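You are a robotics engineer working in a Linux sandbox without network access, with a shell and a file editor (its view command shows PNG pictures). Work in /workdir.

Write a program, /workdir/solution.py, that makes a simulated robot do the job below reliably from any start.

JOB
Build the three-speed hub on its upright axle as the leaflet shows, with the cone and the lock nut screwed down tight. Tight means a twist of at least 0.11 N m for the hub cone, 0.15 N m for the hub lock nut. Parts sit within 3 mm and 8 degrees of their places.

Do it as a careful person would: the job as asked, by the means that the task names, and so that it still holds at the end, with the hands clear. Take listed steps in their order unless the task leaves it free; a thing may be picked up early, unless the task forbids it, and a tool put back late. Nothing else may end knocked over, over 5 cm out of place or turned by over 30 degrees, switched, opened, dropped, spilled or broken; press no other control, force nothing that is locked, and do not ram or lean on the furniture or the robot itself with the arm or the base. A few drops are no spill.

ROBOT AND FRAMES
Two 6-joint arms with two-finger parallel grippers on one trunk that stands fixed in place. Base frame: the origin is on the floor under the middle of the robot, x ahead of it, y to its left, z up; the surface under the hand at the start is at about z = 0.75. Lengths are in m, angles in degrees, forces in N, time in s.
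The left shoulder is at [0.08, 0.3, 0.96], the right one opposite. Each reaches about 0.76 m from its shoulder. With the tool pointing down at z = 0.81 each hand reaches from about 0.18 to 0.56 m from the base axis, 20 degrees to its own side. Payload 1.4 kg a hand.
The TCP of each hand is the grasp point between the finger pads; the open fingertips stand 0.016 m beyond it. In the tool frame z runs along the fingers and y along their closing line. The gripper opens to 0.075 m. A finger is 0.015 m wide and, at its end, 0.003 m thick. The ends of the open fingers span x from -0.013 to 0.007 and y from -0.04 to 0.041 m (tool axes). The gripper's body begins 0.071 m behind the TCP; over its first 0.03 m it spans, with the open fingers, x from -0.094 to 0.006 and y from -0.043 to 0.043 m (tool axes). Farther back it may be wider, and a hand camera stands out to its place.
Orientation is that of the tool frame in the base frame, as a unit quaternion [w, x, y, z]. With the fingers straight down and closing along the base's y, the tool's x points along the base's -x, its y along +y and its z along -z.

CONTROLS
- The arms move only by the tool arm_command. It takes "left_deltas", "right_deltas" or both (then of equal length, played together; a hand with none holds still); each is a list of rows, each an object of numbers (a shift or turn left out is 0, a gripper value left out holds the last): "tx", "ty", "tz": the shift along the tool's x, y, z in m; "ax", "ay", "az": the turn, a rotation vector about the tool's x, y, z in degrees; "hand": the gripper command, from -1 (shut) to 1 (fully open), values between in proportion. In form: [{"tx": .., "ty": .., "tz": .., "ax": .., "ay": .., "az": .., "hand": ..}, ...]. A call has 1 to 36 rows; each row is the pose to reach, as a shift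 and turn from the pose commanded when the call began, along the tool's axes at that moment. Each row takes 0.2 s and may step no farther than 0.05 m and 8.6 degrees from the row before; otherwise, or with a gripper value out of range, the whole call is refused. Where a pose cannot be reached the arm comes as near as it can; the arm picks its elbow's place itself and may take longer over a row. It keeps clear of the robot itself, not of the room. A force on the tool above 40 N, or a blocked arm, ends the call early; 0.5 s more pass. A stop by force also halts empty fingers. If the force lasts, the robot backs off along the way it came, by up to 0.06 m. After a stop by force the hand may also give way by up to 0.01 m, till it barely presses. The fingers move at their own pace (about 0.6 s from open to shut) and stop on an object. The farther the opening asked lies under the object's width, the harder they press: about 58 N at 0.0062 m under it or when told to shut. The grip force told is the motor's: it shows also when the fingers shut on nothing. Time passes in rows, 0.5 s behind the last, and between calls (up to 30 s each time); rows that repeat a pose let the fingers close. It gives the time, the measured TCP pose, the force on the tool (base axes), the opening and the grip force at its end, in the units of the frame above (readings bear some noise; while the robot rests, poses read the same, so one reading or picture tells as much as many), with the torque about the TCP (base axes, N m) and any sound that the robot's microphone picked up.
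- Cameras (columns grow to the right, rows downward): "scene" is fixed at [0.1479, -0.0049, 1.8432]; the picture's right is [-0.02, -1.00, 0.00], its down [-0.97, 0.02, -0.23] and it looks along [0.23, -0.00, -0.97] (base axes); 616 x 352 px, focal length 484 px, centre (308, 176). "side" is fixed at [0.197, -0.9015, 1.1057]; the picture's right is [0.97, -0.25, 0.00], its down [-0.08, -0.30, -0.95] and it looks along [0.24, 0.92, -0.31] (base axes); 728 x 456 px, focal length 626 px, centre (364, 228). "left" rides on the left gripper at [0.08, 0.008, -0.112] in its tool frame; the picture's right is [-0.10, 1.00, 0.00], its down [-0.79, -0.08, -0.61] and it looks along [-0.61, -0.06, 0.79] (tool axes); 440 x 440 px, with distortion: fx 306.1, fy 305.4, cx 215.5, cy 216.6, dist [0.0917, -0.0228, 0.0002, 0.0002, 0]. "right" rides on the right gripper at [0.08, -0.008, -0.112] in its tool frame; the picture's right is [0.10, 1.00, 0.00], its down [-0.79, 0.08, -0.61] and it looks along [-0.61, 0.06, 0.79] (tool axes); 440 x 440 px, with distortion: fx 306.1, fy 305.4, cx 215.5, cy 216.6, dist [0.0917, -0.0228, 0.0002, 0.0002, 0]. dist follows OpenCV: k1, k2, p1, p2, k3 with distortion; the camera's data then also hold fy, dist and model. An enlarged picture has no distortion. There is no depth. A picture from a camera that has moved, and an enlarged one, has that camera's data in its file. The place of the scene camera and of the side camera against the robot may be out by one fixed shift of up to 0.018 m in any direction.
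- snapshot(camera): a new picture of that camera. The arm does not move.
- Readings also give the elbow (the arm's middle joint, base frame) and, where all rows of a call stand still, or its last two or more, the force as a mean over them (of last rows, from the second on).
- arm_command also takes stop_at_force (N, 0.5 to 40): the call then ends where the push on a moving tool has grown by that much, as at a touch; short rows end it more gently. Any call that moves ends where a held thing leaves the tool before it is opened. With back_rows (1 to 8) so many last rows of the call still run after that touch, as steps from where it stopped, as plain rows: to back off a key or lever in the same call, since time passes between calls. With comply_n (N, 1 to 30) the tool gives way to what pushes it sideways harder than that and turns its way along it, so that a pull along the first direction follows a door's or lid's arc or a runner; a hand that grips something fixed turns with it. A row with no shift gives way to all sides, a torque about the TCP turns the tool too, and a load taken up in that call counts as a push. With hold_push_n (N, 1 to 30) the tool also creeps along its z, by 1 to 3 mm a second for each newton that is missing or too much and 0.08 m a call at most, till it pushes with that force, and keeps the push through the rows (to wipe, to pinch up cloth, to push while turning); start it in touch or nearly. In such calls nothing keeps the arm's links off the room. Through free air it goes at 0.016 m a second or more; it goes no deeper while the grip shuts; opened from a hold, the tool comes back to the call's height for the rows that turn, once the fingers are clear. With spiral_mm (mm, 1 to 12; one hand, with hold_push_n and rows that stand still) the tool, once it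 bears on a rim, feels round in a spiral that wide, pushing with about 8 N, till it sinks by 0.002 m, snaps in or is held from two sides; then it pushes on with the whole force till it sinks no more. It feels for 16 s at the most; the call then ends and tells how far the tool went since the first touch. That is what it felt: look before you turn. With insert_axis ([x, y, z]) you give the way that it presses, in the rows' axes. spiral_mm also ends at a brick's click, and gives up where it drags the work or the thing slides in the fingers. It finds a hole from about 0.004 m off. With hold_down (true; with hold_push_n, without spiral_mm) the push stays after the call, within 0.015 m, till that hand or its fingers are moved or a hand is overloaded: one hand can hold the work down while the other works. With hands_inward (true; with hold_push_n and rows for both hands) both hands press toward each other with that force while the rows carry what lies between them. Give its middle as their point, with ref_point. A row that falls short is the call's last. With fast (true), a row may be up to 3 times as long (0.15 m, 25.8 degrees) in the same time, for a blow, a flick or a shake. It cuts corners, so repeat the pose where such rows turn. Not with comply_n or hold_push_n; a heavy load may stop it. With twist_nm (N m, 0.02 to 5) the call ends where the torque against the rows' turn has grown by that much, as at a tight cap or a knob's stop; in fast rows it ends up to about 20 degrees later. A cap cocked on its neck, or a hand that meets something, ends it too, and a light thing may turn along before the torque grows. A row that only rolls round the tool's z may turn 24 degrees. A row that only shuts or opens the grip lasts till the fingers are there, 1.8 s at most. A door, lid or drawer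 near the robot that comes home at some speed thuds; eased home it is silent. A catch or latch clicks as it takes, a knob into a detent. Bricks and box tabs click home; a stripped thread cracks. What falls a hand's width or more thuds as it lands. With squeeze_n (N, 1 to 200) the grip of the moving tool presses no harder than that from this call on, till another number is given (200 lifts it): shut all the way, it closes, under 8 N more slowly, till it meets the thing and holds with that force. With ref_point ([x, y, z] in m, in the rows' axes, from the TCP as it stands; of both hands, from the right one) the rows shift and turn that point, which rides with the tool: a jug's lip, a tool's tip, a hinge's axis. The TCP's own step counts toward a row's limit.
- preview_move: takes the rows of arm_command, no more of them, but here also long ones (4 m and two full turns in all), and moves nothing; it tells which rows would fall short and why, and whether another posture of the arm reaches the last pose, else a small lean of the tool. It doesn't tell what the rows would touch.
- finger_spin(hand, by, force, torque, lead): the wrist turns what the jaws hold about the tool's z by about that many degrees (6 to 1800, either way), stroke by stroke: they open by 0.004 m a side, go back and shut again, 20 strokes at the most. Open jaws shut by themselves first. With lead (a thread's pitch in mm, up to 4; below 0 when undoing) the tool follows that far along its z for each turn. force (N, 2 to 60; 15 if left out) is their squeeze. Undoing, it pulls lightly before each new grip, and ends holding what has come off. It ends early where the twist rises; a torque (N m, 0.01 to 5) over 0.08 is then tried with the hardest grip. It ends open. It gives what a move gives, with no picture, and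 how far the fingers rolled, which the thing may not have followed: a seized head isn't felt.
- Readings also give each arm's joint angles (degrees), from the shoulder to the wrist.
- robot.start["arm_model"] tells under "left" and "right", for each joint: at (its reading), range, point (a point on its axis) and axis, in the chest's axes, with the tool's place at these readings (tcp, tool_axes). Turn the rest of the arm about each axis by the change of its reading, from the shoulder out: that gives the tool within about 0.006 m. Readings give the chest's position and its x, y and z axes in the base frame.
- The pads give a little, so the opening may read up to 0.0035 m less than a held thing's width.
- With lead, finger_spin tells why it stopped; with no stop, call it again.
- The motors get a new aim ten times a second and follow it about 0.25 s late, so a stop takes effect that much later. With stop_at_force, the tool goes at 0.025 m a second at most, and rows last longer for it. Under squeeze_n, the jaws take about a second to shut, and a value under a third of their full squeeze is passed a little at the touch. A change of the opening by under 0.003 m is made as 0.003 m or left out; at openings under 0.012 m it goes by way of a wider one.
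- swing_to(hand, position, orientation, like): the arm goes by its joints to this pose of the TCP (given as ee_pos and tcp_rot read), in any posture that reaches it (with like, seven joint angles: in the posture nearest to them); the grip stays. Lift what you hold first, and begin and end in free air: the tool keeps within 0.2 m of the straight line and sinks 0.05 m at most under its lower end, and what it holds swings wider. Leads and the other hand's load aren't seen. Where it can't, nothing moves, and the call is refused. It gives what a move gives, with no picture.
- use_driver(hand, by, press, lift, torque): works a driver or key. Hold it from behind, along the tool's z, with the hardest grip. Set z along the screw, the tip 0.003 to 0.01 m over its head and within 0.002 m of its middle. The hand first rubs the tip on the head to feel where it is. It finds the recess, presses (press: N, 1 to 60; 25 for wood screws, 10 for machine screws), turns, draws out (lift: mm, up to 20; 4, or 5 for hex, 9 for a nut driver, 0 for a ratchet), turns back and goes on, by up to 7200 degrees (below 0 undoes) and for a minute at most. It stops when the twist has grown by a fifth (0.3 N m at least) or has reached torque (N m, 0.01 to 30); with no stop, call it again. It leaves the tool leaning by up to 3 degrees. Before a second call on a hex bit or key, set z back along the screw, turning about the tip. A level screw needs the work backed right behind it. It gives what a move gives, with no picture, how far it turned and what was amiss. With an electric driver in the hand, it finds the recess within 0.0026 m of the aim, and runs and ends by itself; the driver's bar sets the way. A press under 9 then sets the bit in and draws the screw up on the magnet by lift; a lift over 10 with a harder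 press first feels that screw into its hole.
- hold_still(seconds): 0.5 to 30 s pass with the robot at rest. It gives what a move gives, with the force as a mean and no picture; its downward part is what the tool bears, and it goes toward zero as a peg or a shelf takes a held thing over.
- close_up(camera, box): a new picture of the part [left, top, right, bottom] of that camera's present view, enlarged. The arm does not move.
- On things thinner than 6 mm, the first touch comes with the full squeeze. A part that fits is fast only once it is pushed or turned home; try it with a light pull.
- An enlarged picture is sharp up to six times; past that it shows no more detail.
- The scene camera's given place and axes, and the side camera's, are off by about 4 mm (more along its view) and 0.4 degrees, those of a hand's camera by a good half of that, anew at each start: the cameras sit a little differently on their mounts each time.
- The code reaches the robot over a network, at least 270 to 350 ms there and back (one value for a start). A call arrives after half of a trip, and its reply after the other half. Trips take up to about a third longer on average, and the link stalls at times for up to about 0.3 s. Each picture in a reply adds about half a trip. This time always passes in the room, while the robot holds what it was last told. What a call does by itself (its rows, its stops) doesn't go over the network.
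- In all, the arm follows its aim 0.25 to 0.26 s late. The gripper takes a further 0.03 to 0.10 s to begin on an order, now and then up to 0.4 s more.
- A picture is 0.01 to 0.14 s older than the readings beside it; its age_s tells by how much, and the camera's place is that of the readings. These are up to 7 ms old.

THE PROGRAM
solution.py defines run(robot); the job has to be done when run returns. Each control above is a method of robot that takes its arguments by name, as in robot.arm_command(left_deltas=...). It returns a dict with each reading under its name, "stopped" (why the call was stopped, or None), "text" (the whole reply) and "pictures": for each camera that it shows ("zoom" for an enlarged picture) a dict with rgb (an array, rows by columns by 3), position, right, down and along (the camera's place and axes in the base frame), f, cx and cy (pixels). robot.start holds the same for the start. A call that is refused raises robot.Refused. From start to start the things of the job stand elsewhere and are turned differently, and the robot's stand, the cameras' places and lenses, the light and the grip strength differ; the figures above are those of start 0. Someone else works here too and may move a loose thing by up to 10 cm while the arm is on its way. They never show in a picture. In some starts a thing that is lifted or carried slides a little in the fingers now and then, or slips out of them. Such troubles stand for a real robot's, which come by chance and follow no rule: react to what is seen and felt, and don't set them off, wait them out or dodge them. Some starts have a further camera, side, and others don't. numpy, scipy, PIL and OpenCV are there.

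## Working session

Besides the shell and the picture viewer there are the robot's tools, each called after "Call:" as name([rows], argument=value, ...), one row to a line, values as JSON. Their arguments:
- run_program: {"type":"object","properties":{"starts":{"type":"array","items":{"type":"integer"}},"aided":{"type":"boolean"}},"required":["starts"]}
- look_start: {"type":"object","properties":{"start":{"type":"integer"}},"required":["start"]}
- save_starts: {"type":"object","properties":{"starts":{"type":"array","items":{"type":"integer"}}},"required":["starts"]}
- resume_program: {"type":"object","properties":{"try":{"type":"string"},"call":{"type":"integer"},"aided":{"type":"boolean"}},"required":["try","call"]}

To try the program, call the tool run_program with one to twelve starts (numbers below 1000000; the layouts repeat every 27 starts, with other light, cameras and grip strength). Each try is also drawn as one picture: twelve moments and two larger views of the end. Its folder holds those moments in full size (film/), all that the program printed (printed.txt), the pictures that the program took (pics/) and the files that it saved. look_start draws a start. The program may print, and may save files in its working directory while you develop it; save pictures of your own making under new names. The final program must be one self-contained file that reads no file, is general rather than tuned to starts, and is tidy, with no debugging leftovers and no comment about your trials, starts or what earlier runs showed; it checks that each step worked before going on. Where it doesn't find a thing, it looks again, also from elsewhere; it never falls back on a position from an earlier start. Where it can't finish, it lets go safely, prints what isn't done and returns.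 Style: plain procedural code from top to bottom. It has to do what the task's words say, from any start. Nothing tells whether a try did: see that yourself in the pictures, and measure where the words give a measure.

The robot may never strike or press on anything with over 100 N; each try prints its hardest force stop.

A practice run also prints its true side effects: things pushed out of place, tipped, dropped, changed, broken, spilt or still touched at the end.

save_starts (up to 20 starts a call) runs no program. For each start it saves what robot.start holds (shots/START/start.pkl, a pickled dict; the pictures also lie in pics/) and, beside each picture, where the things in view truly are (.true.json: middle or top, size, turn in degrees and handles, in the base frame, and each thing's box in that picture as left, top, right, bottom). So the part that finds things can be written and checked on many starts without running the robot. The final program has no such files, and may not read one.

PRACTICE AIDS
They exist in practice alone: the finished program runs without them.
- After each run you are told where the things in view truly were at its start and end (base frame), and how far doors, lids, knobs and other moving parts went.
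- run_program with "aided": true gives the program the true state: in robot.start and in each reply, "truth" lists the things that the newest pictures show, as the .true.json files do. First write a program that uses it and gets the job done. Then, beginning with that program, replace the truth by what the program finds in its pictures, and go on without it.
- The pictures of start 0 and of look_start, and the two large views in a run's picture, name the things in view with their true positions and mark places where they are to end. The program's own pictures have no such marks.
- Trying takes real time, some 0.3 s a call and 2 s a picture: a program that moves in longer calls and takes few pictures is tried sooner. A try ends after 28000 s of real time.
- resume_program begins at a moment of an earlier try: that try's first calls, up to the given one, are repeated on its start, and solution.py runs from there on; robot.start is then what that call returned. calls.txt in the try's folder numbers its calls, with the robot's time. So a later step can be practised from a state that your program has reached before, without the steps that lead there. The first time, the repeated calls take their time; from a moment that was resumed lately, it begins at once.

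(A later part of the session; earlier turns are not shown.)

```bash
cd /workdir && cat src/i_handle.py
```

```text
# ---------------------------------------------------------------- taking a part and letting it go

def screens_near(job, point, *without):
    """The things round a point that may hide it, as (shape, pose); the stand comes last."""
    without += tuple(arm.held for arm in job.arms)
    things = [(part.kind.shape, part.pose) for part in job.parts if all(part is not other for other in without)]
    return [(shape, T) for shape, T in things if np.linalg.norm(T[:2, 3] - point[:2]) < 130] + [(STAND + AXLE, job.stand)]


def look_at_part(job, arm, part, reach):
    """Measures a lying part afresh with the arm's camera."""
    kind = part.kind
    middle = apply(part.pose, (kind.middle, 0, kind.height / 2))
    view = close_up(arm, middle, np.hypot(2 * kind.radius, kind.height) + 2 * reach + 8)
    spread, screens = (reach, reach, 1, 0.3, 0.3, 5 if kind.period else 0.01), screens_near(job, middle, part)
    seen, found = locate([view], kind.shape, part.pose, spread, reach, screens, tries=3)
    if reach > 5 and kind.period >= 60:
        turned, better = fit_lying(view, kind, seen, 2, screens)
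        if better > max(found + 0.03, 0.5):
            seen, found = turned, better
    note("look", arm, view, kind, seen, found, difference(seen, part.pose))
    if found < (0.3 if np.linalg.norm((seen - part.pose)[:2, 3]) < 5 else 0.42):
        raise Lost(part, "is not where it lay")
    part.pose = pose(seen[:3, 3], (0, 0, heading(seen[:, 0])))


def tilt_freedom(kind):
    """How freely a fit may tilt a held part. The spring's slanted end turns would fake a tilt."""
    return 0.003 if kind is SPRING else 1


def look_in_hand(job, arm):
    """Measures how the held part sits in the fingers, also where it has tipped between them. Returns how far it has moved."""
    kind, tool = arm.held.kind, tool_now(arm)
    middle = apply(tool @ arm.grip, (kind.middle, 0, kind.height / 2))
    view = close_up(arm, middle, np.hypot(2 * kind.radius, kind.height) + 18)
    spread, screens = (2, 2, 2, *[4 * tilt_freedom(kind)] * 2, 4 if kind.period else 0.01), screens_near(job, middle)
    seen, found = locate([view], kind.shape, view.tool @ arm.grip, spread, 5, screens, tries=4)
    if found < 0.45:
        pivot = inverse(arm.hold) @ pose((kind.middle, 0, np.mean(kind.band)))
        for tilt in (-8, 8, -16, 16, -24, 24):
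            grip = pose(pivot[:3, 3], (0, tilt, 0)) @ pose(-pivot[:3, 3]) @ arm.grip
            tipped, better = locate([view], kind.shape, view.tool @ grip, spread, 8, screens)
            if better > max(found + 0.05, 0.45):
                seen, found = tipped, better
    change = difference(seen, view.tool @ arm.grip)
    note("hand", arm, view, kind, seen, found, change)
    if found < 0.27 or lean_of(arm.hold @ inverse(view.tool) @ seen) > 11:
        raise Trouble(f"the {kind.name} does not sit right in the fingers")
    arm.grip = inverse(view.tool) @ seen
    return change


def aim_past(arm, goal, change):
    """The aim after a change, but no farther past the goal than friction and load can ask: more would push on something."""
    aim = nudged(arm.aim, change)
    past = (aim - goal)[:3, 3]
    return pose(np.r_[past[:2] * min(0, 13 / max(np.hypot(*past[:2]), 1) - 1), max(0, -11 - past[2])]) @ aim


def steer(arm, goal, within, tries=3):
    """Brings the tool to a pose nearby, aiming past it as far as the joints' friction and the load ask."""
    for _ in range(tries):
        error = difference(goal, tool_now(arm))
        note("+", error[:3].round(1))
        turned = np.abs(error[3:]).max() > 0.6
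        if np.hypot(*error[:2]) < within and abs(error[2]) < 1 and not turned:
            break
        if not move(arm, aim_past(arm, goal, error * np.repeat((1, turned), 3)), step=4, settle=0):
            raise Trouble(f"the {arm.side} hand met something")
    note("steer", np.round(difference(goal, tool_now(arm)), 1))


def home_in(arm, goal, within, aside=4.5):
    """Brings the tool exactly to a pose nearby. It comes from above and from the left, so that friction and play repeat."""
    for _ in range(4):
        error = difference(goal, tool_now(arm))
        shares = (1 if np.abs(error[:3]).max() > 1.5 else 0.6, np.abs(error[3:]).max() > 0.6)
        aim = aim_past(arm, goal, error * np.repeat(shares, 3))
        way = [pose(left * toward(yaw_of(aim) + 90) + up * UP) @ aim
               for left, up in ((aside, 10), (aside, 10), (0.45 * aside, 8), (0, 6), (0, 4), (0, 2))]
        way = [T for T in way if reaches(arm, T, 0.5)] + [aim]
        if not follow(arm, between(arm, arm.aim, way[0], 12)[:-1] + way):
            raise Trouble(f"the {arm.side} hand met something")
        error = difference(goal, tool_now(arm))
        note("+", error[:3].round(1))
        if np.hypot(*error[:2]) < within and abs(error[2]) < max(1.3, within) and np.abs(error[3:]).max() < 0.9:
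            break
    note("steer", error.round(1))


def close_on(job, arm, part, hold, width):
    """Brings the fingers exactly round a lying part and shuts them; higher up, if they catch something wider below.

    Returns the hold that they have got.
    """
    opening = arm.opening
    for _ in range(3):
        for _ in range(3):
            steer(arm, part.pose @ hold, 0.9)
            look_at_part(job, arm, part, 3)
            off = np.abs(difference(part.pose @ hold, tool_now(arm))[:3]).max()
            if off < 1.3:
                break
        if off > 3.5:
            raise Trouble(f"the fingers can't get round the {part.kind.name}")
        set_fingers(arm, 0)
        note("width", arm.width, arm.reply[arm.side + "_grasp_force"])
        if -4.5 < arm.width - width < 2.5:
            return hold
        if arm.width < width:
            break
        set_fingers(arm, opening)
        hold = raised(hold, 1.2)
        move(arm, raised(arm.aim, 5), settle=0)
    raise Lost(part, "was missed by the fingers")


def take(job, part, way):
    """Picks a part up from the table."""
    arm, kind = way.arm, part.kind
    hold, width = hold_of(kind, way.grip, way.pitch, way.lowest), width_of(kind, way.grip)
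    job.tried.append((arm.side, way.pitch))
    above = kind.height - kind.band[0] + 12
    make_room(job, arm, raised(part.pose @ hold, above))
    set_fingers(arm, width + 2 * way.gap, squeeze_n=15 if way.lowest else 200)
    travel(job, arm, raised(part.pose @ hold, above))
    planned = heading(part.pose[:, 0])
    look_at_part(job, arm, part, 15)
    turn = heading(part.pose[:, 0]) - planned
    if kind.period >= 60 and abs(wrap(turn, kind.period)) > 15:
        raise Trouble(f"the {kind.name} lies otherwise than thought")
    if kind.period:
        part.pose = part.pose @ spin(wrap(turn, kind.period) - turn)
    steer(arm, raised(part.pose @ hold, above - 5), 1.5, 2)
    if not move(arm, raised(arm.aim, 6 - above), step=7, settle=0):
        raise Trouble(f"the fingers met something on their way to the {kind.name}")
    arm.hold = close_on(job, arm, part, hold, width)
    arm.held, arm.grip, arm.bias = part, inverse(tool_now(arm)) @ part.pose, np.eye(4)
    arm.grip[1, 3] = inverse(hold)[1, 3]
    for rise in (24, 14, 14):
        if held_height(arm) < 11 and not move(arm, raised(arm.aim, rise), step=8, settle=1):
            raise Trouble(f"the {kind.name} did not come up")
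    look_in_hand(job, arm)


def held_pose(arm):
    return arm.bias @ tool_now(arm) @ arm.grip


def held_height(arm):
    return held_pose(arm)[2, 3] - TABLE


def ease(arm):
    """Takes back what the tool is aimed below its place, so that it does not spring down when it comes free."""
    pressed = tool_now(arm)[2, 3] - arm.aim[2, 3]
    if pressed > 4:
        move(arm, raised(arm.aim, pressed - 2), settle=0)


def let_go(arm):
    """Opens the fingers a little and lifts them off the part."""
    ease(arm)
    part = arm.held
    part.pose, arm.held = held_pose(arm), None
    set_fingers(arm, arm.width + 1 + 2 * FINGER_GAP)
    move(arm, raised(tool_now(arm), part.kind.height - part.kind.band[0] + 12), step=8, settle=0)


def lower(arm, height, step, guided=0.0, press=12.0):
    """Lowers the held part to a height, kept on its line for the first guided millimetres. Tells whether it got there.

    Where the part catches, the tool is aimed past it by press millimetres at the most.
    """
    line = held_pose(arm)
    slack = press - max(0, tool_now(arm)[2, 3] - arm.aim[2, 3])
    while (left := held_height(arm) - height) > 0.7 and slack > 0:
        off = (line - held_pose(arm))[:3, 3]
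        down = np.clip(left, 2, step)
        if not move(arm, nudged(arm.aim, np.r_[0.7 * off[:2] * (off[2] < guided), -down, 0, 0, 0]), step=6, settle=0):
            return False
        slack = min(press, slack - down + left - (held_height(arm) - height))
        note("+", np.r_[-(line - held_pose(arm))[:2, 3], held_height(arm), arm.reply[arm.side + "_force"][2]].round(1))
    note("lower", height)
    return left <= 0.7


def wiggle(arm, middle, radius, twist=0.0):
    """Draws the aim once round a small circle, twisting to and fro, so that a part that bears on a rim finds its way in."""
    angles = np.arange(0, 450, 45)
    sizes = np.minimum(np.minimum(np.arange(1, 11), np.arange(10, 0, -1)) / 2, 1)
    follow(arm, [nudged(middle, size * np.r_[radius * toward(angle), 0, 0, twist * np.sin(np.radians(2 * angle))])
                 for angle, size in zip(angles, sizes)] + [middle])


def work_down(arm, height, step, guided=0.0, near=0.0):
    """Lowers the held part to a height, or to within near of it, wiggling it where it catches. Tells whether it got there."""
    line, wiggles = held_pose(arm), 0
    while not lower(arm, height, step, guided) and held_height(arm) > height + near:
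        caught = held_height(arm)
        while held_height(arm) > caught - 1.5:
            if wiggles == 4:
                return False
            wiggles += 1
            back = np.clip((line - held_pose(arm))[:3, 3], -4, 4) * (1, 1, 0) * (guided > 0)
            wiggle(arm, pose(back) @ arm.aim, 1.5 + 1.5 * wiggles, 1.5 * wiggles * (arm.held.kind in (PLATE, GEAR_RING, PLANET, CARRIER, CLUTCH)))
            note("wiggle", wiggles, (held_pose(arm) - line)[:2, 3], held_height(arm), arm.reply[arm.side + "_force"])
        guided = 0
    return True


def put_down(job, arm, at):
    """Sets the held part down on the table. One that has tipped in the fingers is let go when its rim touches."""
    part = arm.held
    arm.grip, arm.bias = inverse(arm.hold), np.eye(4)
    make_room(job, arm, raised(at, 25) @ arm.hold)
    travel(job, arm, raised(at, 25) @ arm.hold)
    lower(arm, -2, 6, press=7)
    if held_height(arm) > 6 + 0.4 * part.kind.radius:
        raise Trouble(f"the {part.kind.name} does not get down to the table")
    let_go(arm)
    part.pose = pose((*part.pose[:2, 3], TABLE), (0, 0, heading(part.pose[:, 0])))
    look_at_part(job, arm, part, 8)


# ---------------------------------------------------------------- lining a part up, with the other hand's camera watching

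def find_post(job, arm):
    """The pose from which the arm watches the axle without being in the way."""
    target, points = apply(job.stand, (0, 0, 100)), np.r_[job.fixed_points, apply(job.stand, SHELL.studs)]
    options = [(abs(turn) / 12 + abs(pitch - 32) / 10 + abs(distance - 400) / 35, bearing(arm, target) + turn, pitch, distance)
               for turn in range(-30, 31, 6) for pitch in (26, 32, 38, 44) for distance in (350, 375, 400, 430)]
    for _, yaw, pitch, distance in sorted(options):
        T = viewpoint(arm, target, yaw, pitch, distance, np.tan(np.radians(52.5 - pitch - 34)))
        if reaches(arm, T, 5) and clearance(job, T, gripper_solids(WIDEST), points) > 15:
            return T
    raise Trouble(f"the {arm.side} arm has no place to watch from")


def make_room(job, arm, goal):
    """Parks the other arm unless it stands at its post and this arm's goal is well away from there."""
    other = other_arm(job, arm)
    if not at_post(other) or arm.outward * (goal[1, 3] - other.aim[1, 3]) < 200:
        park(job, other)


def at_post(arm):
    return arm.post is not None and np.abs(difference(arm.aim, arm.post)).max() < 1


def watch(job, arm):
    """Takes the arm to its post and ties its camera to the stand."""
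    if at_post(arm) and arm.opening == WIDEST:
        return
    travel(job, arm, arm.post, settle=1)
    set_fingers(arm, WIDEST)
    view, worker = close_up(arm, apply(job.stand, (0, 0, 60)), 220), other_arm(job, arm)
    screens = screens_near(job, job.stand[:3, 3])[:-1] + [(gripper_solids(worker.width, 0.8), tool_now(worker))]
    seen, found = locate([view], STAND + AXLE, job.stand, (2, 2, 2, 0.2, 0.2, 0.2), 4, screens, (1.5, 0.7, 0.4), tries=3)
    note("anchor", arm, view, SimpleNamespace(shape=STAND + AXLE, name="stand"), seen, found, difference(seen, job.stand))
    arm.bias = job.stand @ inverse(seen) if found > 0.4 else np.eye(4)


def set_pose(job, part, T):
    """Gives a part of the hub a new pose; what sits on its pins goes along."""
    for other in job.parts:
        if other.fitted and other.base is part:
            set_pose(job, other, T @ inverse(part.pose) @ other.pose)
    part.pose = T


def measure(job, arm, base=None):
    """Sees the held part and what it goes onto (the axle, or the part base) with both cameras. Tells how clear it was."""
    watcher, kind = other_arm(job, arm), arm.held.kind
    focus = apply(tool_now(arm) @ arm.grip, (kind.middle, 0, kind.height / 2 - 6))
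    field = max(2 * kind.radius + 18, kind.height + 32, 0 if base is None else 56)
    own, other = close_up(arm, focus, field), close_up(watcher, focus, field + 20)
    screens = screens_near(job, focus, base)[:-1]
    centred = job.stand if base is None else pose((*job.stand[:2, 3], TABLE + SEATS[base.kind.name]), (0, 0, heading(base.pose[:, 0])))

    def unpack(x):
        tool = pose(x[6:9]) @ own.tool
        return tool, nudged(tool @ arm.grip, x[:6]), centred if base is None else nudged(centred, x[12:])

    def layout(x):
        tool, held, target = unpack(x)
        entries = []
        for view, eye in ((own, tool @ arm.mount), (other, pose(x[9:12]) @ watcher.bias @ other.eye)):
            back = inverse(eye)
            shapes = [(kind.shape, back @ held), (AXLE, back @ job.stand)] + ([] if base is None else [(base.kind.shape, back @ target)])
            covers = [(shape, back @ T) for shape, T in screens] + [view.hand] + ([] if view is own else [(own.hand[0], back @ tool)])
            entries += [(view, shape, T, covers + shapes[:k] + shapes[k + 1:]) for k, (shape, T) in enumerate(shapes)]
        return entries

    spread = np.r_[0.6, 0.6, 0.6, [1.5 * tilt_freedom(kind)] * 2, 1.5 if kind.period else 0.01, 1.5, 1.5, 1.5, 0.4, 0.4, 0.4,
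                   [] if base is None else (0.3, 0.3, 0.3, 0.2, 0.2, 2)]
    fit = fit_edges(layout, spread, np.r_[np.zeros(6), arm.bias[:3, 3], np.zeros(len(spread) - 9)])
    note("first", fit[0][6:9], np.array(fit[2]))
    x, _, found = refit_shifted(layout, spread, fit, 6, 6)
    tool, held, target = unpack(x)
    note("measure", layout(x), x, np.array(found))
    arm.bias, arm.grip = pose(x[6:9]), inverse(tool) @ held
    if base is not None:
        set_pose(job, base, target)
    return found[0]


def line_up(job, arm, height, tolerance):
    """Brings the held part upright over its seat, its underside at a height. Each try is allowed a little more."""
    part, kind = arm.held, arm.held.kind
    base = fitted(job, GUIDES[kind.name])[0] if kind.name in GUIDES else part.base
    base = base if height < AXLE_TIP else None
    for slack in (1, 1, 1.3, 1.6, 2, 2.5, 3):
        if measure(job, arm, base) < 0.3:
            look_in_hand(job, arm)
        held, seat = held_pose(arm), job.stand if base is None else base.pose @ pose(base.kind.height * UP)
        seat = seat if part.base is None else part.base.pose @ part.seat
        error = difference(pose((*seat[:2, 3], TABLE + height), (0, 0, heading((seat if kind in (PLATE, PAWL) else held)[:, 0]))), held)
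        note("line up", error)
        if np.hypot(*error[:2]) < tolerance * slack and abs(error[2]) < max(2, tolerance) and np.abs(error[3:]).max() < 1.2 * slack:
            return
        home_in(arm, inverse(arm.bias) @ nudged(held, error) @ inverse(arm.grip), 0.8 * tolerance * slack)
    raise Trouble(f"the {kind.name} can't be lined up")


def deepest(job, arm):
    """How low the held part can be brought before the hand meets the axle or the hub."""
    kind, height = arm.held.kind, held_height(arm)
    points, solids = obstacles(job, arm), gripper_solids(kind.width + FINGER_GAP)
    tool = raised(arm.bias @ tool_now(arm), -height)
    least = min(2.0, clearance(job, raised(tool, height), solids, points) - 0.5)
    while height > SEATS[kind.name] and clearance(job, raised(tool, height - 1), solids, points) > least:
        height -= 1
    return max(height, SEATS[kind.name] + 4 * (kind is SMALL_CAGE))


def pass_gate(job, arm, gate, tolerance):
    """Gets the held part past a rim at the height gate.

    The ball ring tips in the fingers when pressed on a rim, so it is tried lightly and lined up anew before it is wiggled.
    """
    kind = arm.held.kind
    for attempt in range(5):
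        line_up(job, arm, gate + 3.2, tolerance)
        line = held_pose(arm)
        height = max(gate - 5, deepest(job, arm))
        lightly = kind is BALL_RING and attempt < 3
        if lower(arm, height, 2.5, 4, 6 + attempt) if lightly else work_down(arm, height, 3, 4):
            beside = np.hypot(*(held_pose(arm) - line)[:2, 3]) > tolerance + 6
            if not beside and (kind is not BALL_RING or np.abs(look_in_hand(job, arm)[3:5]).max() < 4):
                return
        move(arm, raised(arm.aim, max(0, tool_now(arm)[2, 3] - arm.aim[2, 3]) + gate + 10 - held_height(arm)), step=6, settle=0)
        look_in_hand(job, arm)
    raise Trouble(f"the {kind.name} does not go on")


def bring_home(job, arm, gates):
    """Takes the held part through its gates down to its seat, or as near to it as the hand can go."""
    kind = arm.held.kind
    for gate, tolerance in gates:
        if held_height(arm) > gate + 20:
            work_down(arm, gate + 7, 35, near=3)
        pass_gate(job, arm, gate, tolerance)
    if kind in (CONE, NUT):
        lower(arm, SEATS[kind.name], 7)
    else:
        work_down(arm, deepest(job, arm), 10, near=2)


def turn_by_planets(view, T):
    """How far the carrier has turned from pose T (camera frame), told by where the brass tops of its planets show."""
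    tops = np.concatenate([apply(pin, np.c_[circle(4.2, corners=16), np.full(16, PLANET.height)]) for pin in PLANET_PINS])
    yellow = cv2.GaussianBlur(view.rgb[..., 1] * np.float32(np.exp(-view.arm.grey[1])) - view.rgb[..., 2], (0, 0), 4)
    return max(range(-60, 60), key=lambda turn: sample(yellow, to_pixels(view, apply(T @ spin(turn), tops))[None]).mean())


def look_at_hub(job, arm, part, rise=2.0, twist=5.0):
    """Measures a part on the hub against the axle, searching within rise and twist. Returns the share of its edges found."""
    kind, other = part.kind, other_arm(job, arm)
    focus = apply(part.pose, (kind.middle, 0, kind.height / 2 + 8))
    view = close_up(arm, focus, max(2 * kind.radius, kind.height + 2 * rise) + 40)
    riders = [rider for rider in job.parts if rider.fitted and rider.base is part]
    screens = screens_near(job, focus, part, *riders)[:-1] + [(gripper_solids(other.width, 0.8), tool_now(other))]
    spread = np.r_[0.4, 0.4, 2, 1, 1, 4 if kind.period else 0.01, np.full(3, 0.4 if at_post(arm) else 1.5)]
    bias = arm.bias if at_post(arm) else np.eye(4)
    seat = job.stand if part.base is None else part.base.pose @ part.seat
    lowest = TABLE + SEATS[kind.name]
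    upright = pose((*seat[:2, 3], max(part.pose[2, 3], lowest)), (0, 0, heading(part.pose[:, 0])))
    if kind is CARRIER and fitted(job, GEAR_RING):
        upright, twist = upright @ spin(turn_by_planets(view, inverse(bias @ view.eye) @ upright)), 5
        note("planets", heading(upright[:, 0]) % 120)

    def layout(x, start):
        back = inverse(pose(x[6:]) @ bias @ view.eye)
        shapes = [(kind.shape, back @ nudged(start, x[:6])), (AXLE, back @ job.stand)]
        covers = [(shape, back @ T) for shape, T in screens] + [view.hand]
        covers += [(rider.kind.shape, shapes[0][1] @ inverse(part.pose) @ rider.pose) for rider in riders]
        return [(view, shape, T, covers + [shapes[1 - k]]) for k, (shape, T) in enumerate(shapes)]

    twist = min(twist, kind.period / 2)
    starts = [raised(upright, z) @ spin(turn) for z in np.arange(-(rise // 1.5), rise // 1.5 + 1) * 1.5
              for turn in np.arange(-(twist // 5), twist // 5 + 1) * 5 if upright[2, 3] + z > lowest - 1.6]
    starts = sorted(starts, key=lambda start: -edge_score(*layout(np.zeros(9), start)[0]))[:2]
    fits = [(start, *fit_edges(lambda x: layout(x, start), spread)) for start in starts]
    start, x, _, found = max(fits, key=lambda fit: fit[3][0])
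    note("hub", layout(x, start), kind.name, np.r_[difference(nudged(start, x[:6]), job.stand)[:3], lean_of(nudged(start, x[:6])), heading(nudged(start, x[:6])[:, 0])], x[6:], np.array(found))
    if found[0] > 0.35:
        arm.bias = bias if at_post(arm) else pose(x[6:])
        set_pose(job, part, nudged(start, x[:6]))
    return found[0]


# ---------------------------------------------------------------- turning things about the axle

def grip_pose(arm, part, yaw, pitch):
    """The tool's pose for a part on the axle: a little high, to stay off what is under it."""
    return inverse(arm.bias) @ pose(part.pose[:3, 3] + UP) @ hold_of(part.kind, yaw, pitch)


def grip_on_axle(arm, part, yaw, pitch, squeeze):
    """Shuts the fingers on a part that sits on the axle; higher up, if they catch something wider below it."""
    kind, opening, goal = part.kind, arm.opening, grip_pose(arm, part, yaw, pitch)
    for _ in range(4):
        steer(arm, goal, 1.5)
        if abs(goal[2, 3] - tool_now(arm)[2, 3]) > 1.8:
            home_in(arm, goal, 1.5, 0)
        set_fingers(arm, 0, squeeze_n=squeeze)
        note("grip", arm.width, arm.reply[arm.side + "_grasp_force"], arm.reply[arm.side + "_ft_torque"])
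        if -4.5 < arm.width - kind.width < (1.2 if kind is NUT else 3):
            return
        goal = raised(goal, 1.5 if arm.width > kind.width else -1)
        set_fingers(arm, opening)
    raise Trouble(f"the fingers missed the {kind.name}")


def swing(arm, part, pitch, first, last, lead=0.0, **options):
    """Swings the hand about the axle from one heading to another, sinking by lead for each turn clockwise."""
    offset = arm.aim[:3, 3] - grip_pose(arm, part, first, pitch)[:3, 3]
    yaws = np.linspace(first, last, int(np.ceil(abs(last - first) / 7.5)) + 1)
    poses = [pose(offset * (0, 0, 1) + UP * lead * (yaw - first) / 360) @ grip_pose(arm, part, yaw, pitch) for yaw in yaws]
    return follow(arm, between(arm, arm.aim, poses[1], 20, 8)[:-1] + poses[1:], **options) if len(poses) > 1 else True


def straddle(job, way, part, yaw):
    """Brings the open fingers down on both sides of a part that sits on the axle."""
    arm, kind = way.arm, part.kind
    park(job, other_arm(job, arm))
    set_fingers(arm, kind.width + 2 * (SWING_GAP if part.base is None or kind is PLATE else FINGER_GAP))
    arm.bias = np.eye(4)
    above = min(kind.height - kind.band[0] + 8, 14)
    travel(job, arm, raised(grip_pose(arm, part, yaw, way.pitch), above))
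    look_at_hub(job, arm, part)
    steer(arm, raised(grip_pose(arm, part, yaw, way.pitch), above - 4), 1.5, 2)
    move(arm, raised(arm.aim, 5 - above), step=5, settle=0)


def stroke(job, way, part, first, last, squeeze, lead=0.0, **options):
    """Grips a part on the axle, turns it, and lets it go. Returns the turn, and whether a growing twist ended it."""
    arm, kind = way.arm, part.kind
    grip_on_axle(arm, part, first, way.pitch, squeeze)
    start = yaw_of(tool_now(arm))
    swing(arm, part, way.pitch, first, last, lead, **options)
    turned, stopped = wrap(yaw_of(tool_now(arm)) - start), "torque grew" in (arm.reply["stopped"] or "")
    note("stroke", turned, arm.reply[arm.side + "_ft_torque"], arm.reply[arm.side + "_force"], arm.width, difference(tool_now(arm), arm.aim), arm.reply["stopped"])
    set_fingers(arm, kind.width + 2 * SWING_GAP)
    set_pose(job, part, raised(part.pose, lead * turned / 360) @ spin(turned))
    return turned, stopped


def doorway(way, yaw):
    """The heading nearest to yaw along which the hand has reach to spare for coming to the hub and leaving it."""
    middle = (way.low + way.high) / 2
    return float(np.clip(yaw, middle - 25, middle + 25))


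def leave_hub(job, way, part, yaw):
    swing(way.arm, part, way.pitch, yaw, doorway(way, yaw))
    move(way.arm, raised(way.arm.aim, 16), step=8, settle=0)
    park(job, way.arm)


def turn_on_axle(job, part, angle):
    """Turns the carrier or the pawl plate by its rim."""
    way, goal = choose_swing(job, part), heading(part.pose[:, 0]) + angle
    middle = (way.low + way.high) / 2
    at = doorway(way, middle - angle / 2)
    straddle(job, way, part, at)
    for _ in range(8):
        left = wrap(goal - heading(part.pose[:, 0]))
        if abs(left) < 5:
            break
        half = np.clip(left, way.low - way.high, way.high - way.low) / 2
        swing(way.arm, part, way.pitch, at, middle - half)
        stroke(job, way, part, middle - half, middle + half, 15)
        at = middle + half
        look_at_hub(job, way.arm, part, 0, 10)
    leave_hub(job, way, part, at)


def screw_down(job, part):
    """Screws the cone or the nut down, stroke by stroke, until it withstands the twist in two strokes running."""
    way, kind = choose_swing(job, part), part.kind
    note("swing", way.arm.side, way.pitch, way.low, way.high)
    at, tight = doorway(way, way.high), 0
    straddle(job, way, part, at)
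    for _ in range(int(10 * 360 / min(way.high - way.low - 30, 120)) + 4):
        first = way.high - ((way.high - heading(part.pose[:, 0])) % 60 if kind is NUT else 0)
        swing(way.arm, part, way.pitch, at, first)
        turned, stopped = stroke(job, way, part, first, way.low, 32, LEAD, twist_nm=TWISTS[kind.name])
        at = first + turned
        look_at_hub(job, way.arm, part, 1.5, 30)
        tight = tight + 1 if stopped and (not tight or turned > -50) else int(stopped)
        if tight == 2:
            break
    leave_hub(job, way, part, at)
    if tight < 2:
        raise Trouble(f"the {kind.name} does not come tight")
```

```bash
cd /workdir && cat src/a_geom.py src/b_parts.py
```

```text
from contextlib import suppress
from types import SimpleNamespace

import cv2
import numpy as np
from scipy import ndimage
from scipy.spatial import ConvexHull
from scipy.spatial.transform import Rotation


class Trouble(Exception):
    """A step did not work out."""


class Lost(Trouble):
    """A part is no longer where it was thought to be."""

    def __init__(self, part, how):
        super().__init__(f"the {part.kind.name} {how}")
        self.part = part


# ---------------------------------------------------------------- poses (4 x 4, millimetres and degrees)

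UP = np.array([0.0, 0.0, 1.0])


def pose(shift=(0, 0, 0), turn=(0, 0, 0)):
    T = np.eye(4)
    T[:3, :3] = cv2.Rodrigues(np.radians(np.asarray(turn, float)))[0]
    T[:3, 3] = shift
    return T


def spin(angle):
    return pose(turn=(0, 0, angle))


def raised(T, height):
    return pose((0, 0, height)) @ T


def inverse(T):
    out = np.eye(4)
    out[:3, :3] = T[:3, :3].T
    out[:3, 3] = -T[:3, :3].T @ T[:3, 3]
    return out


def apply(T, points):
    return np.asarray(points, float) @ T[:3, :3].T + T[:3, 3]


def turn_of(T):
    return Rotation.from_matrix(T[:3, :3]).as_rotvec(degrees=True)


def nudged(T, change):
    """T shifted by change[:3] and turned by change[3:6] about its own origin, both in the outer axes."""
    out = pose(turn=change[3:6]) @ T
    out[:3, 3] = T[:3, 3] + change[:3]
    return out


def difference(A, B):
    """The change that nudges B into A."""
    return np.r_[A[:3, 3] - B[:3, 3], turn_of(A @ inverse(B))]


def unit(v):
    return v / np.maximum(np.linalg.norm(v, axis=-1, keepdims=True), 1e-9)


def heading(v):
    return np.degrees(np.arctan2(v[1], v[0]))


def toward(angle):
    return np.array([np.cos(np.radians(angle)), np.sin(np.radians(angle)), 0.0])


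def wrap(angle, period=360.0):
    return (angle + period / 2) % period - period / 2


def yaw_of(T):
    """The heading of a frame whose y axis is level."""
    return wrap(heading(T[:3, 1]) - 90)


def lean_of(T):
    return np.degrees(np.arccos(np.clip(T[2, 2], -1, 1)))


# ---------------------------------------------------------------- shapes: stacks of extruded outlines

def circle(radius, at=(0, 0), corners=64):
    angle = np.arange(corners) * 2 * np.pi / corners
    return np.c_[np.cos(angle), np.sin(angle)] * radius + at[:2]


def oblong(half_x, half_y, at=(0, 0)):
    return np.array([(1, 1), (-1, 1), (-1, -1), (1, -1)]) * (half_x, half_y) + np.asarray(at[:2], float)


def toothed(count, profile):
    """An outline that repeats a profile of (share of one pitch, radius) count times."""
    return np.array([toward((k + share) * 360 / count)[:2] * radius for k in range(count) for share, radius in profile])


def slab(low, high, outline, *holes, edges="tbs"):
    """An extruded outline with holes. edges names those that show: top, bottom, sides."""
    loops = [circle(loop) if np.isscalar(loop) else np.asarray(loop, float) for loop in (outline,) + holes]
    middle = (loops[0].max(0) + loops[0].min(0)) / 2
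    reach = np.linalg.norm(loops[0] - middle, axis=1).max() + 0.3
    solid = np.zeros((int(reach * 20) + 1,) * 2, np.uint8)
    cv2.fillPoly(solid, [np.round((loop - middle + reach) * 10).astype(np.int32) for loop in loops], 1)
    solid = cv2.erode(solid, np.ones((5, 5)), borderValue=0)
    return dict(low=low, high=high, loops=loops, edges=edges, middle=middle, reach=reach, solid=solid)


def along_loop(loop, spacing):
    """Evenly spaced points on a closed outline, with their directions."""
    side = np.roll(loop, -1, 0) - loop
    run = np.r_[0, np.cumsum(np.linalg.norm(side, axis=1))]
    count = max(8, int(run[-1] / spacing))
    at = (np.arange(count) + 0.5) * run[-1] / count
    k = np.searchsorted(run, at) - 1
    return loop[k] + unit(side[k]) * (at - run[k])[:, None], unit(side[k])


def studs(shape):
    """Points on a shape's outside, to keep clear of."""
    return np.array([(x, y, z) for piece in shape for x, y in along_loop(piece["loops"][0], 3)[0]
                     for z in np.linspace(piece["high"], piece["low"], 1 + int(np.ceil((piece["high"] - piece["low"] - 1.2) / 5)))])


def edge_points(shape, eye, spacing):
    """Points along a shape's edges and contours as seen from eye, with their directions."""
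    points, directions = [np.zeros((0, 3))], [np.zeros((0, 3))]
    for piece in shape:
        for loop in piece["loops"]:
            flat, ahead = along_loop(loop, spacing)
            side = unit(np.roll(loop, -1, 0) - loop)
            for mark, z in (("b", piece["low"]), ("t", piece["high"])):
                if mark in piece["edges"]:
                    points.append(np.c_[flat, np.full(len(flat), z)])
                    directions.append(np.c_[ahead, np.zeros(len(flat))])
            if "s" in piece["edges"]:
                facing = side[:, 1] * (eye[0] - loop[:, 0]) > side[:, 0] * (eye[1] - loop[:, 1])
                sharp = (side * np.roll(side, 1, 0)).sum(1) < 0.75
                count = max(1, int((piece["high"] - piece["low"]) / spacing))
                z = piece["low"] + (np.arange(count) + 0.5) * (piece["high"] - piece["low"]) / count
                for corner in loop[(facing != np.roll(facing, 1)) | sharp]:
                    points.append(np.c_[np.tile(corner, (count, 1)), z])
                    directions.append(np.tile(UP, (count, 1)))
    return np.concatenate(points), np.concatenate(directions)


def hidden(shape, points, eye):
    """Which points have some of the shape between them and the eye (all in the shape's frame)."""
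    out = np.zeros(len(points), bool)
    ray = eye - points
    rise = np.where(np.abs(ray[:, 2]) < 1e-6, 1e-6, ray[:, 2])
    level = np.maximum((ray[:, :2] ** 2).sum(1), 1e-9)
    for piece in shape:
        ends = (np.array([[piece["low"] + 0.1], [piece["high"] - 0.1]]) - points[:, 2]) / rise
        off = points[:, :2] - piece["middle"]
        nearest = -(off * ray[:, :2]).sum(1) / level
        half = np.sqrt(np.maximum(nearest ** 2 - ((off ** 2).sum(1) - piece["reach"] ** 2) / level, 0))
        first = np.maximum(np.maximum(ends.min(0), nearest - half), 0)
        last = np.minimum(np.minimum(ends.max(0), nearest + half), 1)
        k = np.nonzero((last > first) & ~out)[0]
        if len(k):
            t = first[k, None] + (last - first)[k, None] * np.linspace(0.01, 0.99, 40)
            cell = (off[k, None] + t[..., None] * ray[k, None, :2] + piece["reach"]) * 10 + 0.5
            cell = np.clip(cell.astype(int), 0, len(piece["solid"]) - 1)
            out[k] = piece["solid"][cell[..., 1], cell[..., 0]].any(1)
    return out



# ---------------------------------------------------------------- convex solids

def convex(corners):
    corners = np.asarray(corners, float)
    return SimpleNamespace(corners=corners, planes=np.unique(ConvexHull(corners).equations.round(6), axis=0))


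def box(xs, ys, zs):
    return np.array([(x, y, z) for x in xs for y in ys for z in zs], float)


def prism(radius, low, high):
    return np.array([(x, y, z) for x, y in circle(radius * 1.035, corners=12) for z in (low, high)])


def distance_to(solid, points):
    """A lower bound for each point's distance from a convex solid; negative inside."""
    return (solid.planes[:, :3] @ points.T + solid.planes[:, 3:]).max(0)


def behind(solid, points, eye):
    """Which points have the convex solid between them and the eye."""
    height = solid.planes[:, :3] @ points.T + solid.planes[:, 3:]
    rate = solid.planes[:, :3] @ eye[:, None] + solid.planes[:, 3:] - height
    crossing = -height / np.where(np.abs(rate) < 1e-9, 1e-9, rate)
    enter = np.where(rate < 0, crossing, 0).max(0).clip(0)
    leave = np.where(rate >= 0, crossing, 1).min(0)
    return enter < leave
# ---------------------------------------------------------------- the stand and the parts (origin: middle of the underside)

AXLE_TIP = 160.9
SUN_TOP = 92.3
LEAD = 1.0
STAND = ([slab(0, 4.8, oblong(35, 55))]
         + [slab(4.8, 6.05, circle(4.4, (27 * a, 47 * b))) for a in (1, -1) for b in (1, -1)]
         + [slab(4.8, 18.4, oblong(21.9, 25.9), edges="t"), slab(18.4, 25.2, 9, edges=""), slab(25.2, 27.8, 12.9)])
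AXLE = [slab(27.8, 79.5, 7.75, edges="ts"), slab(79.5, SUN_TOP, 7.4, edges=""), slab(SUN_TOP, 94.9, 4.72, edges=""),
        slab(94.9, 127.2, 4.72), slab(127.2, AXLE_TIP - 1, 4.75, edges="s"), slab(AXLE_TIP - 1, AXLE_TIP, 3.8, edges="t")]
STAND_POINTS = studs(STAND + AXLE + [slab(4, 4.8, oblong(35 - inset, 55 - inset)) for inset in (2.5, 5, 8)])
FINGER_RIM = np.array([(0, 13.8), (1, 14.2), (1.8, 14.9), (2.5, 14.2), (2.9, 13), (7.2, -12), (15, -31)])
PLANET_PINS = [spin(angle) @ pose((14.25, 0, 8)) for angle in (-30, 90, 210)]
PAWL_PINS = [spin(angle) @ pose((15.5, 0, 8), (0, 0, 90)) for angle in (0, 180)]


def finger_rims(width):
    """The outer rims of the two fingers as the hand's camera sees them, and their pose in the tool's frame."""
    line = np.r_[FINGER_RIM, FINGER_RIM[-2:0:-1]] + (width / 2, 0)
    return [slab(5.9, 6, line * (sign, 1), edges="t") for sign in (1, -1)], pose(turn=np.full(3, 120 / 3 ** 0.5))


def ball_cage(radius, bore):
    return [slab(0, 0.8, radius, bore), slab(0.8, 6.1, radius - 1, bore + 1, edges=""), slab(6.1, 6.9, radius, bore)]


def pins(places, radius, top):
    return [piece for T in places for piece in (slab(8, top - 0.8, circle(radius, T[:2, 3], 24)),
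                                                slab(top - 0.8, top, circle(radius - 0.8, T[:2, 3], 24), edges="t"))]


def make_kind(name, colour, shape, period, width, band, grips=None, middle=0.0, flips=False):
    """A kind of part. It looks the same every period degrees (0: round) and, if it flips, upside down.

    The fingers take it by its width, in a band of heights round the point (middle, 0); grips lists the headings
    that the hand may have against it.
    """
    points = studs(shape)
    return SimpleNamespace(name=name, colour=colour, shape=shape, period=period, width=width, band=band, flips=flips,
                           grips=range(0, 360, 10) if grips is None else grips, middle=middle, studs=points,
                           radius=np.linalg.norm(points[:, :2] - (middle, 0), axis=1).max(), height=points[:, 2].max())


PAWL_OUTLINE = [4.03 * toward(angle)[:2] for angle in np.linspace(80, 280, 25)] + [(14.45, -1.42), (14.45, 1.42)]
CLUTCH_OUTLINE = [apply(spin(angle), corner)[:2] for angle in range(0, 360, 90)
                  for corner in [(17, -3.5, 0), (17, 3.5, 0)] + [12 * toward(a) for a in np.linspace(17, 73, 10)]]

LARGE_CAGE = make_kind("large ball cage", "brass", ball_cage(12.87, 8.47), 0, 25.7, (1, 7), flips=True)
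DRIVER = make_kind("sprocket driver", "grey", [
    slab(0, 2.5, toothed(14, [(-0.37, 25.1), (-0.07, 31.2), (0.07, 31.2), (0.37, 25.1)]), 8.27), slab(2.5, 6.05, 18.65, 8.27, edges="ts"),
    slab(6.05, 23.7, 16.24, 8.27, edges="s"), slab(23.7, 24.8, 15.65, 9.4, edges="t")], 360 / 14, 32.5, (15, 25))
BALL_RING = make_kind("brass ball ring", "brass", [
    slab(0.6, 2.6, 28, 16.4, edges="bs"), slab(2.6, 3.2, 27.4, 16.5, edges="t"), slab(3.2, 11.2, 24.8, 16.35, edges="ts"),
    slab(11.2, 11.8, 24.2, 16.35, edges="t")], 0, 49.6, (4.5, 12))
SPRING = make_kind("red spring", "red", [slab(0, 0.6, 10.5, 9.2, edges="b"), slab(0.6, 8.2, 10.8, 8.9, edges="s"),
                                         slab(8.2, 8.8, 10.5, 9.2, edges="t")], 0, 22, (1, 8.5), flips=True)
CLUTCH = make_kind("sliding clutch", "grey", [slab(0, 7.8, CLUTCH_OUTLINE, 8.34)], 90, 34, (1, 8), range(0, 360, 90), flips=True)
CARRIER = make_kind("planet carrier", "grey", [slab(0.6, 7.4, 20.5, 8.27), slab(7.4, 8, 19.9, 9.2, edges="t")]
                    + pins(PLANET_PINS, 2.2, 27.1), 120, 41, (1, 8))
PLANET = make_kind("planet gear", "brass", [slab(0, 12, toothed(14, [(-0.36, 5.83), (-0.14, 7.08), (0.14, 7.08), (0.36, 5.83)]), 2.37)],
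                   360 / 14, 13, (4, 12), flips=True)
GEAR_RING = make_kind("gear ring", "grey", [slab(0, 41.9, 24.4, 22, edges="bs"), slab(30, 42.3, 22, 20.3, edges=""),
                                            slab(41.9, 42.4, 23.9, 22, edges="t")], 0, 48.8, (30, 42))
PLATE = make_kind("pawl plate", "grey", [slab(0, 7.9, 20.5, 8.2, *[circle(2.42, T[:2, 3], 24) for T in PLANET_PINS]),
                                         slab(7.9, 15.6, 10.6, 8.2, edges="ts"), slab(15.6, 16, 10.2, 8.6, edges="t")]
                  + pins(PAWL_PINS, 1.82, 17), 360, 41, (1.5, 8))
PAWL = make_kind("blue pawl", "blue", [slab(0, 8.85, PAWL_OUTLINE, 2)], 360, 18.5, (3, 9), (0, 90, 180, 270), 5.2, flips=True)
SHELL = make_kind("hub shell", "grey", [
    slab(0, 4.3, 27.8, edges="bs"), slab(4.3, 6.55, 36), slab(6.55, 62.3, 27.8, edges="s"), slab(62.3, 64.6, 36),
    slab(64.6, 72.7, 27.9, edges="ts"), slab(72.7, 79.8, 19.05, 5.36, edges="ts"), slab(79.8, 83.2, 19.05, 11.46, edges="s"),
    slab(83.2, 84, 18.25, 12.26, edges="t")], 0, 38.1, (74.5, 84))
SMALL_CAGE = make_kind("small ball cage", "brass", ball_cage(10.88, 5.48), 0, 21.8, (1, 7), flips=True)
CONE = make_kind("hub cone", "grey", [slab(0, 10.2, 12.2, 4.85), slab(10.2, 10.8, 11.6, 5.95, edges="t")], 0, 24.5, (3, 11), flips=True)
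SPACER = make_kind("green spacer", "green", [slab(0.5, 7.4, 10.03, 5.3), slab(7.4, 8.05, 9.5, 6.05, edges="t")], 0, 20, (1, 8), flips=True)
NUT = make_kind("lock nut", "grey", [slab(0, 8, circle(9.86, corners=6), 5.22)], 60, 17, (1.5, 8), range(0, 360, 60), flips=True)
ORDER = [LARGE_CAGE, DRIVER, BALL_RING, SPRING, CLUTCH, CARRIER, PLANET, PLANET, PLANET, GEAR_RING, PLATE, PAWL, PAWL,
         SHELL, SMALL_CAGE, CONE, SPACER, NUT]
```

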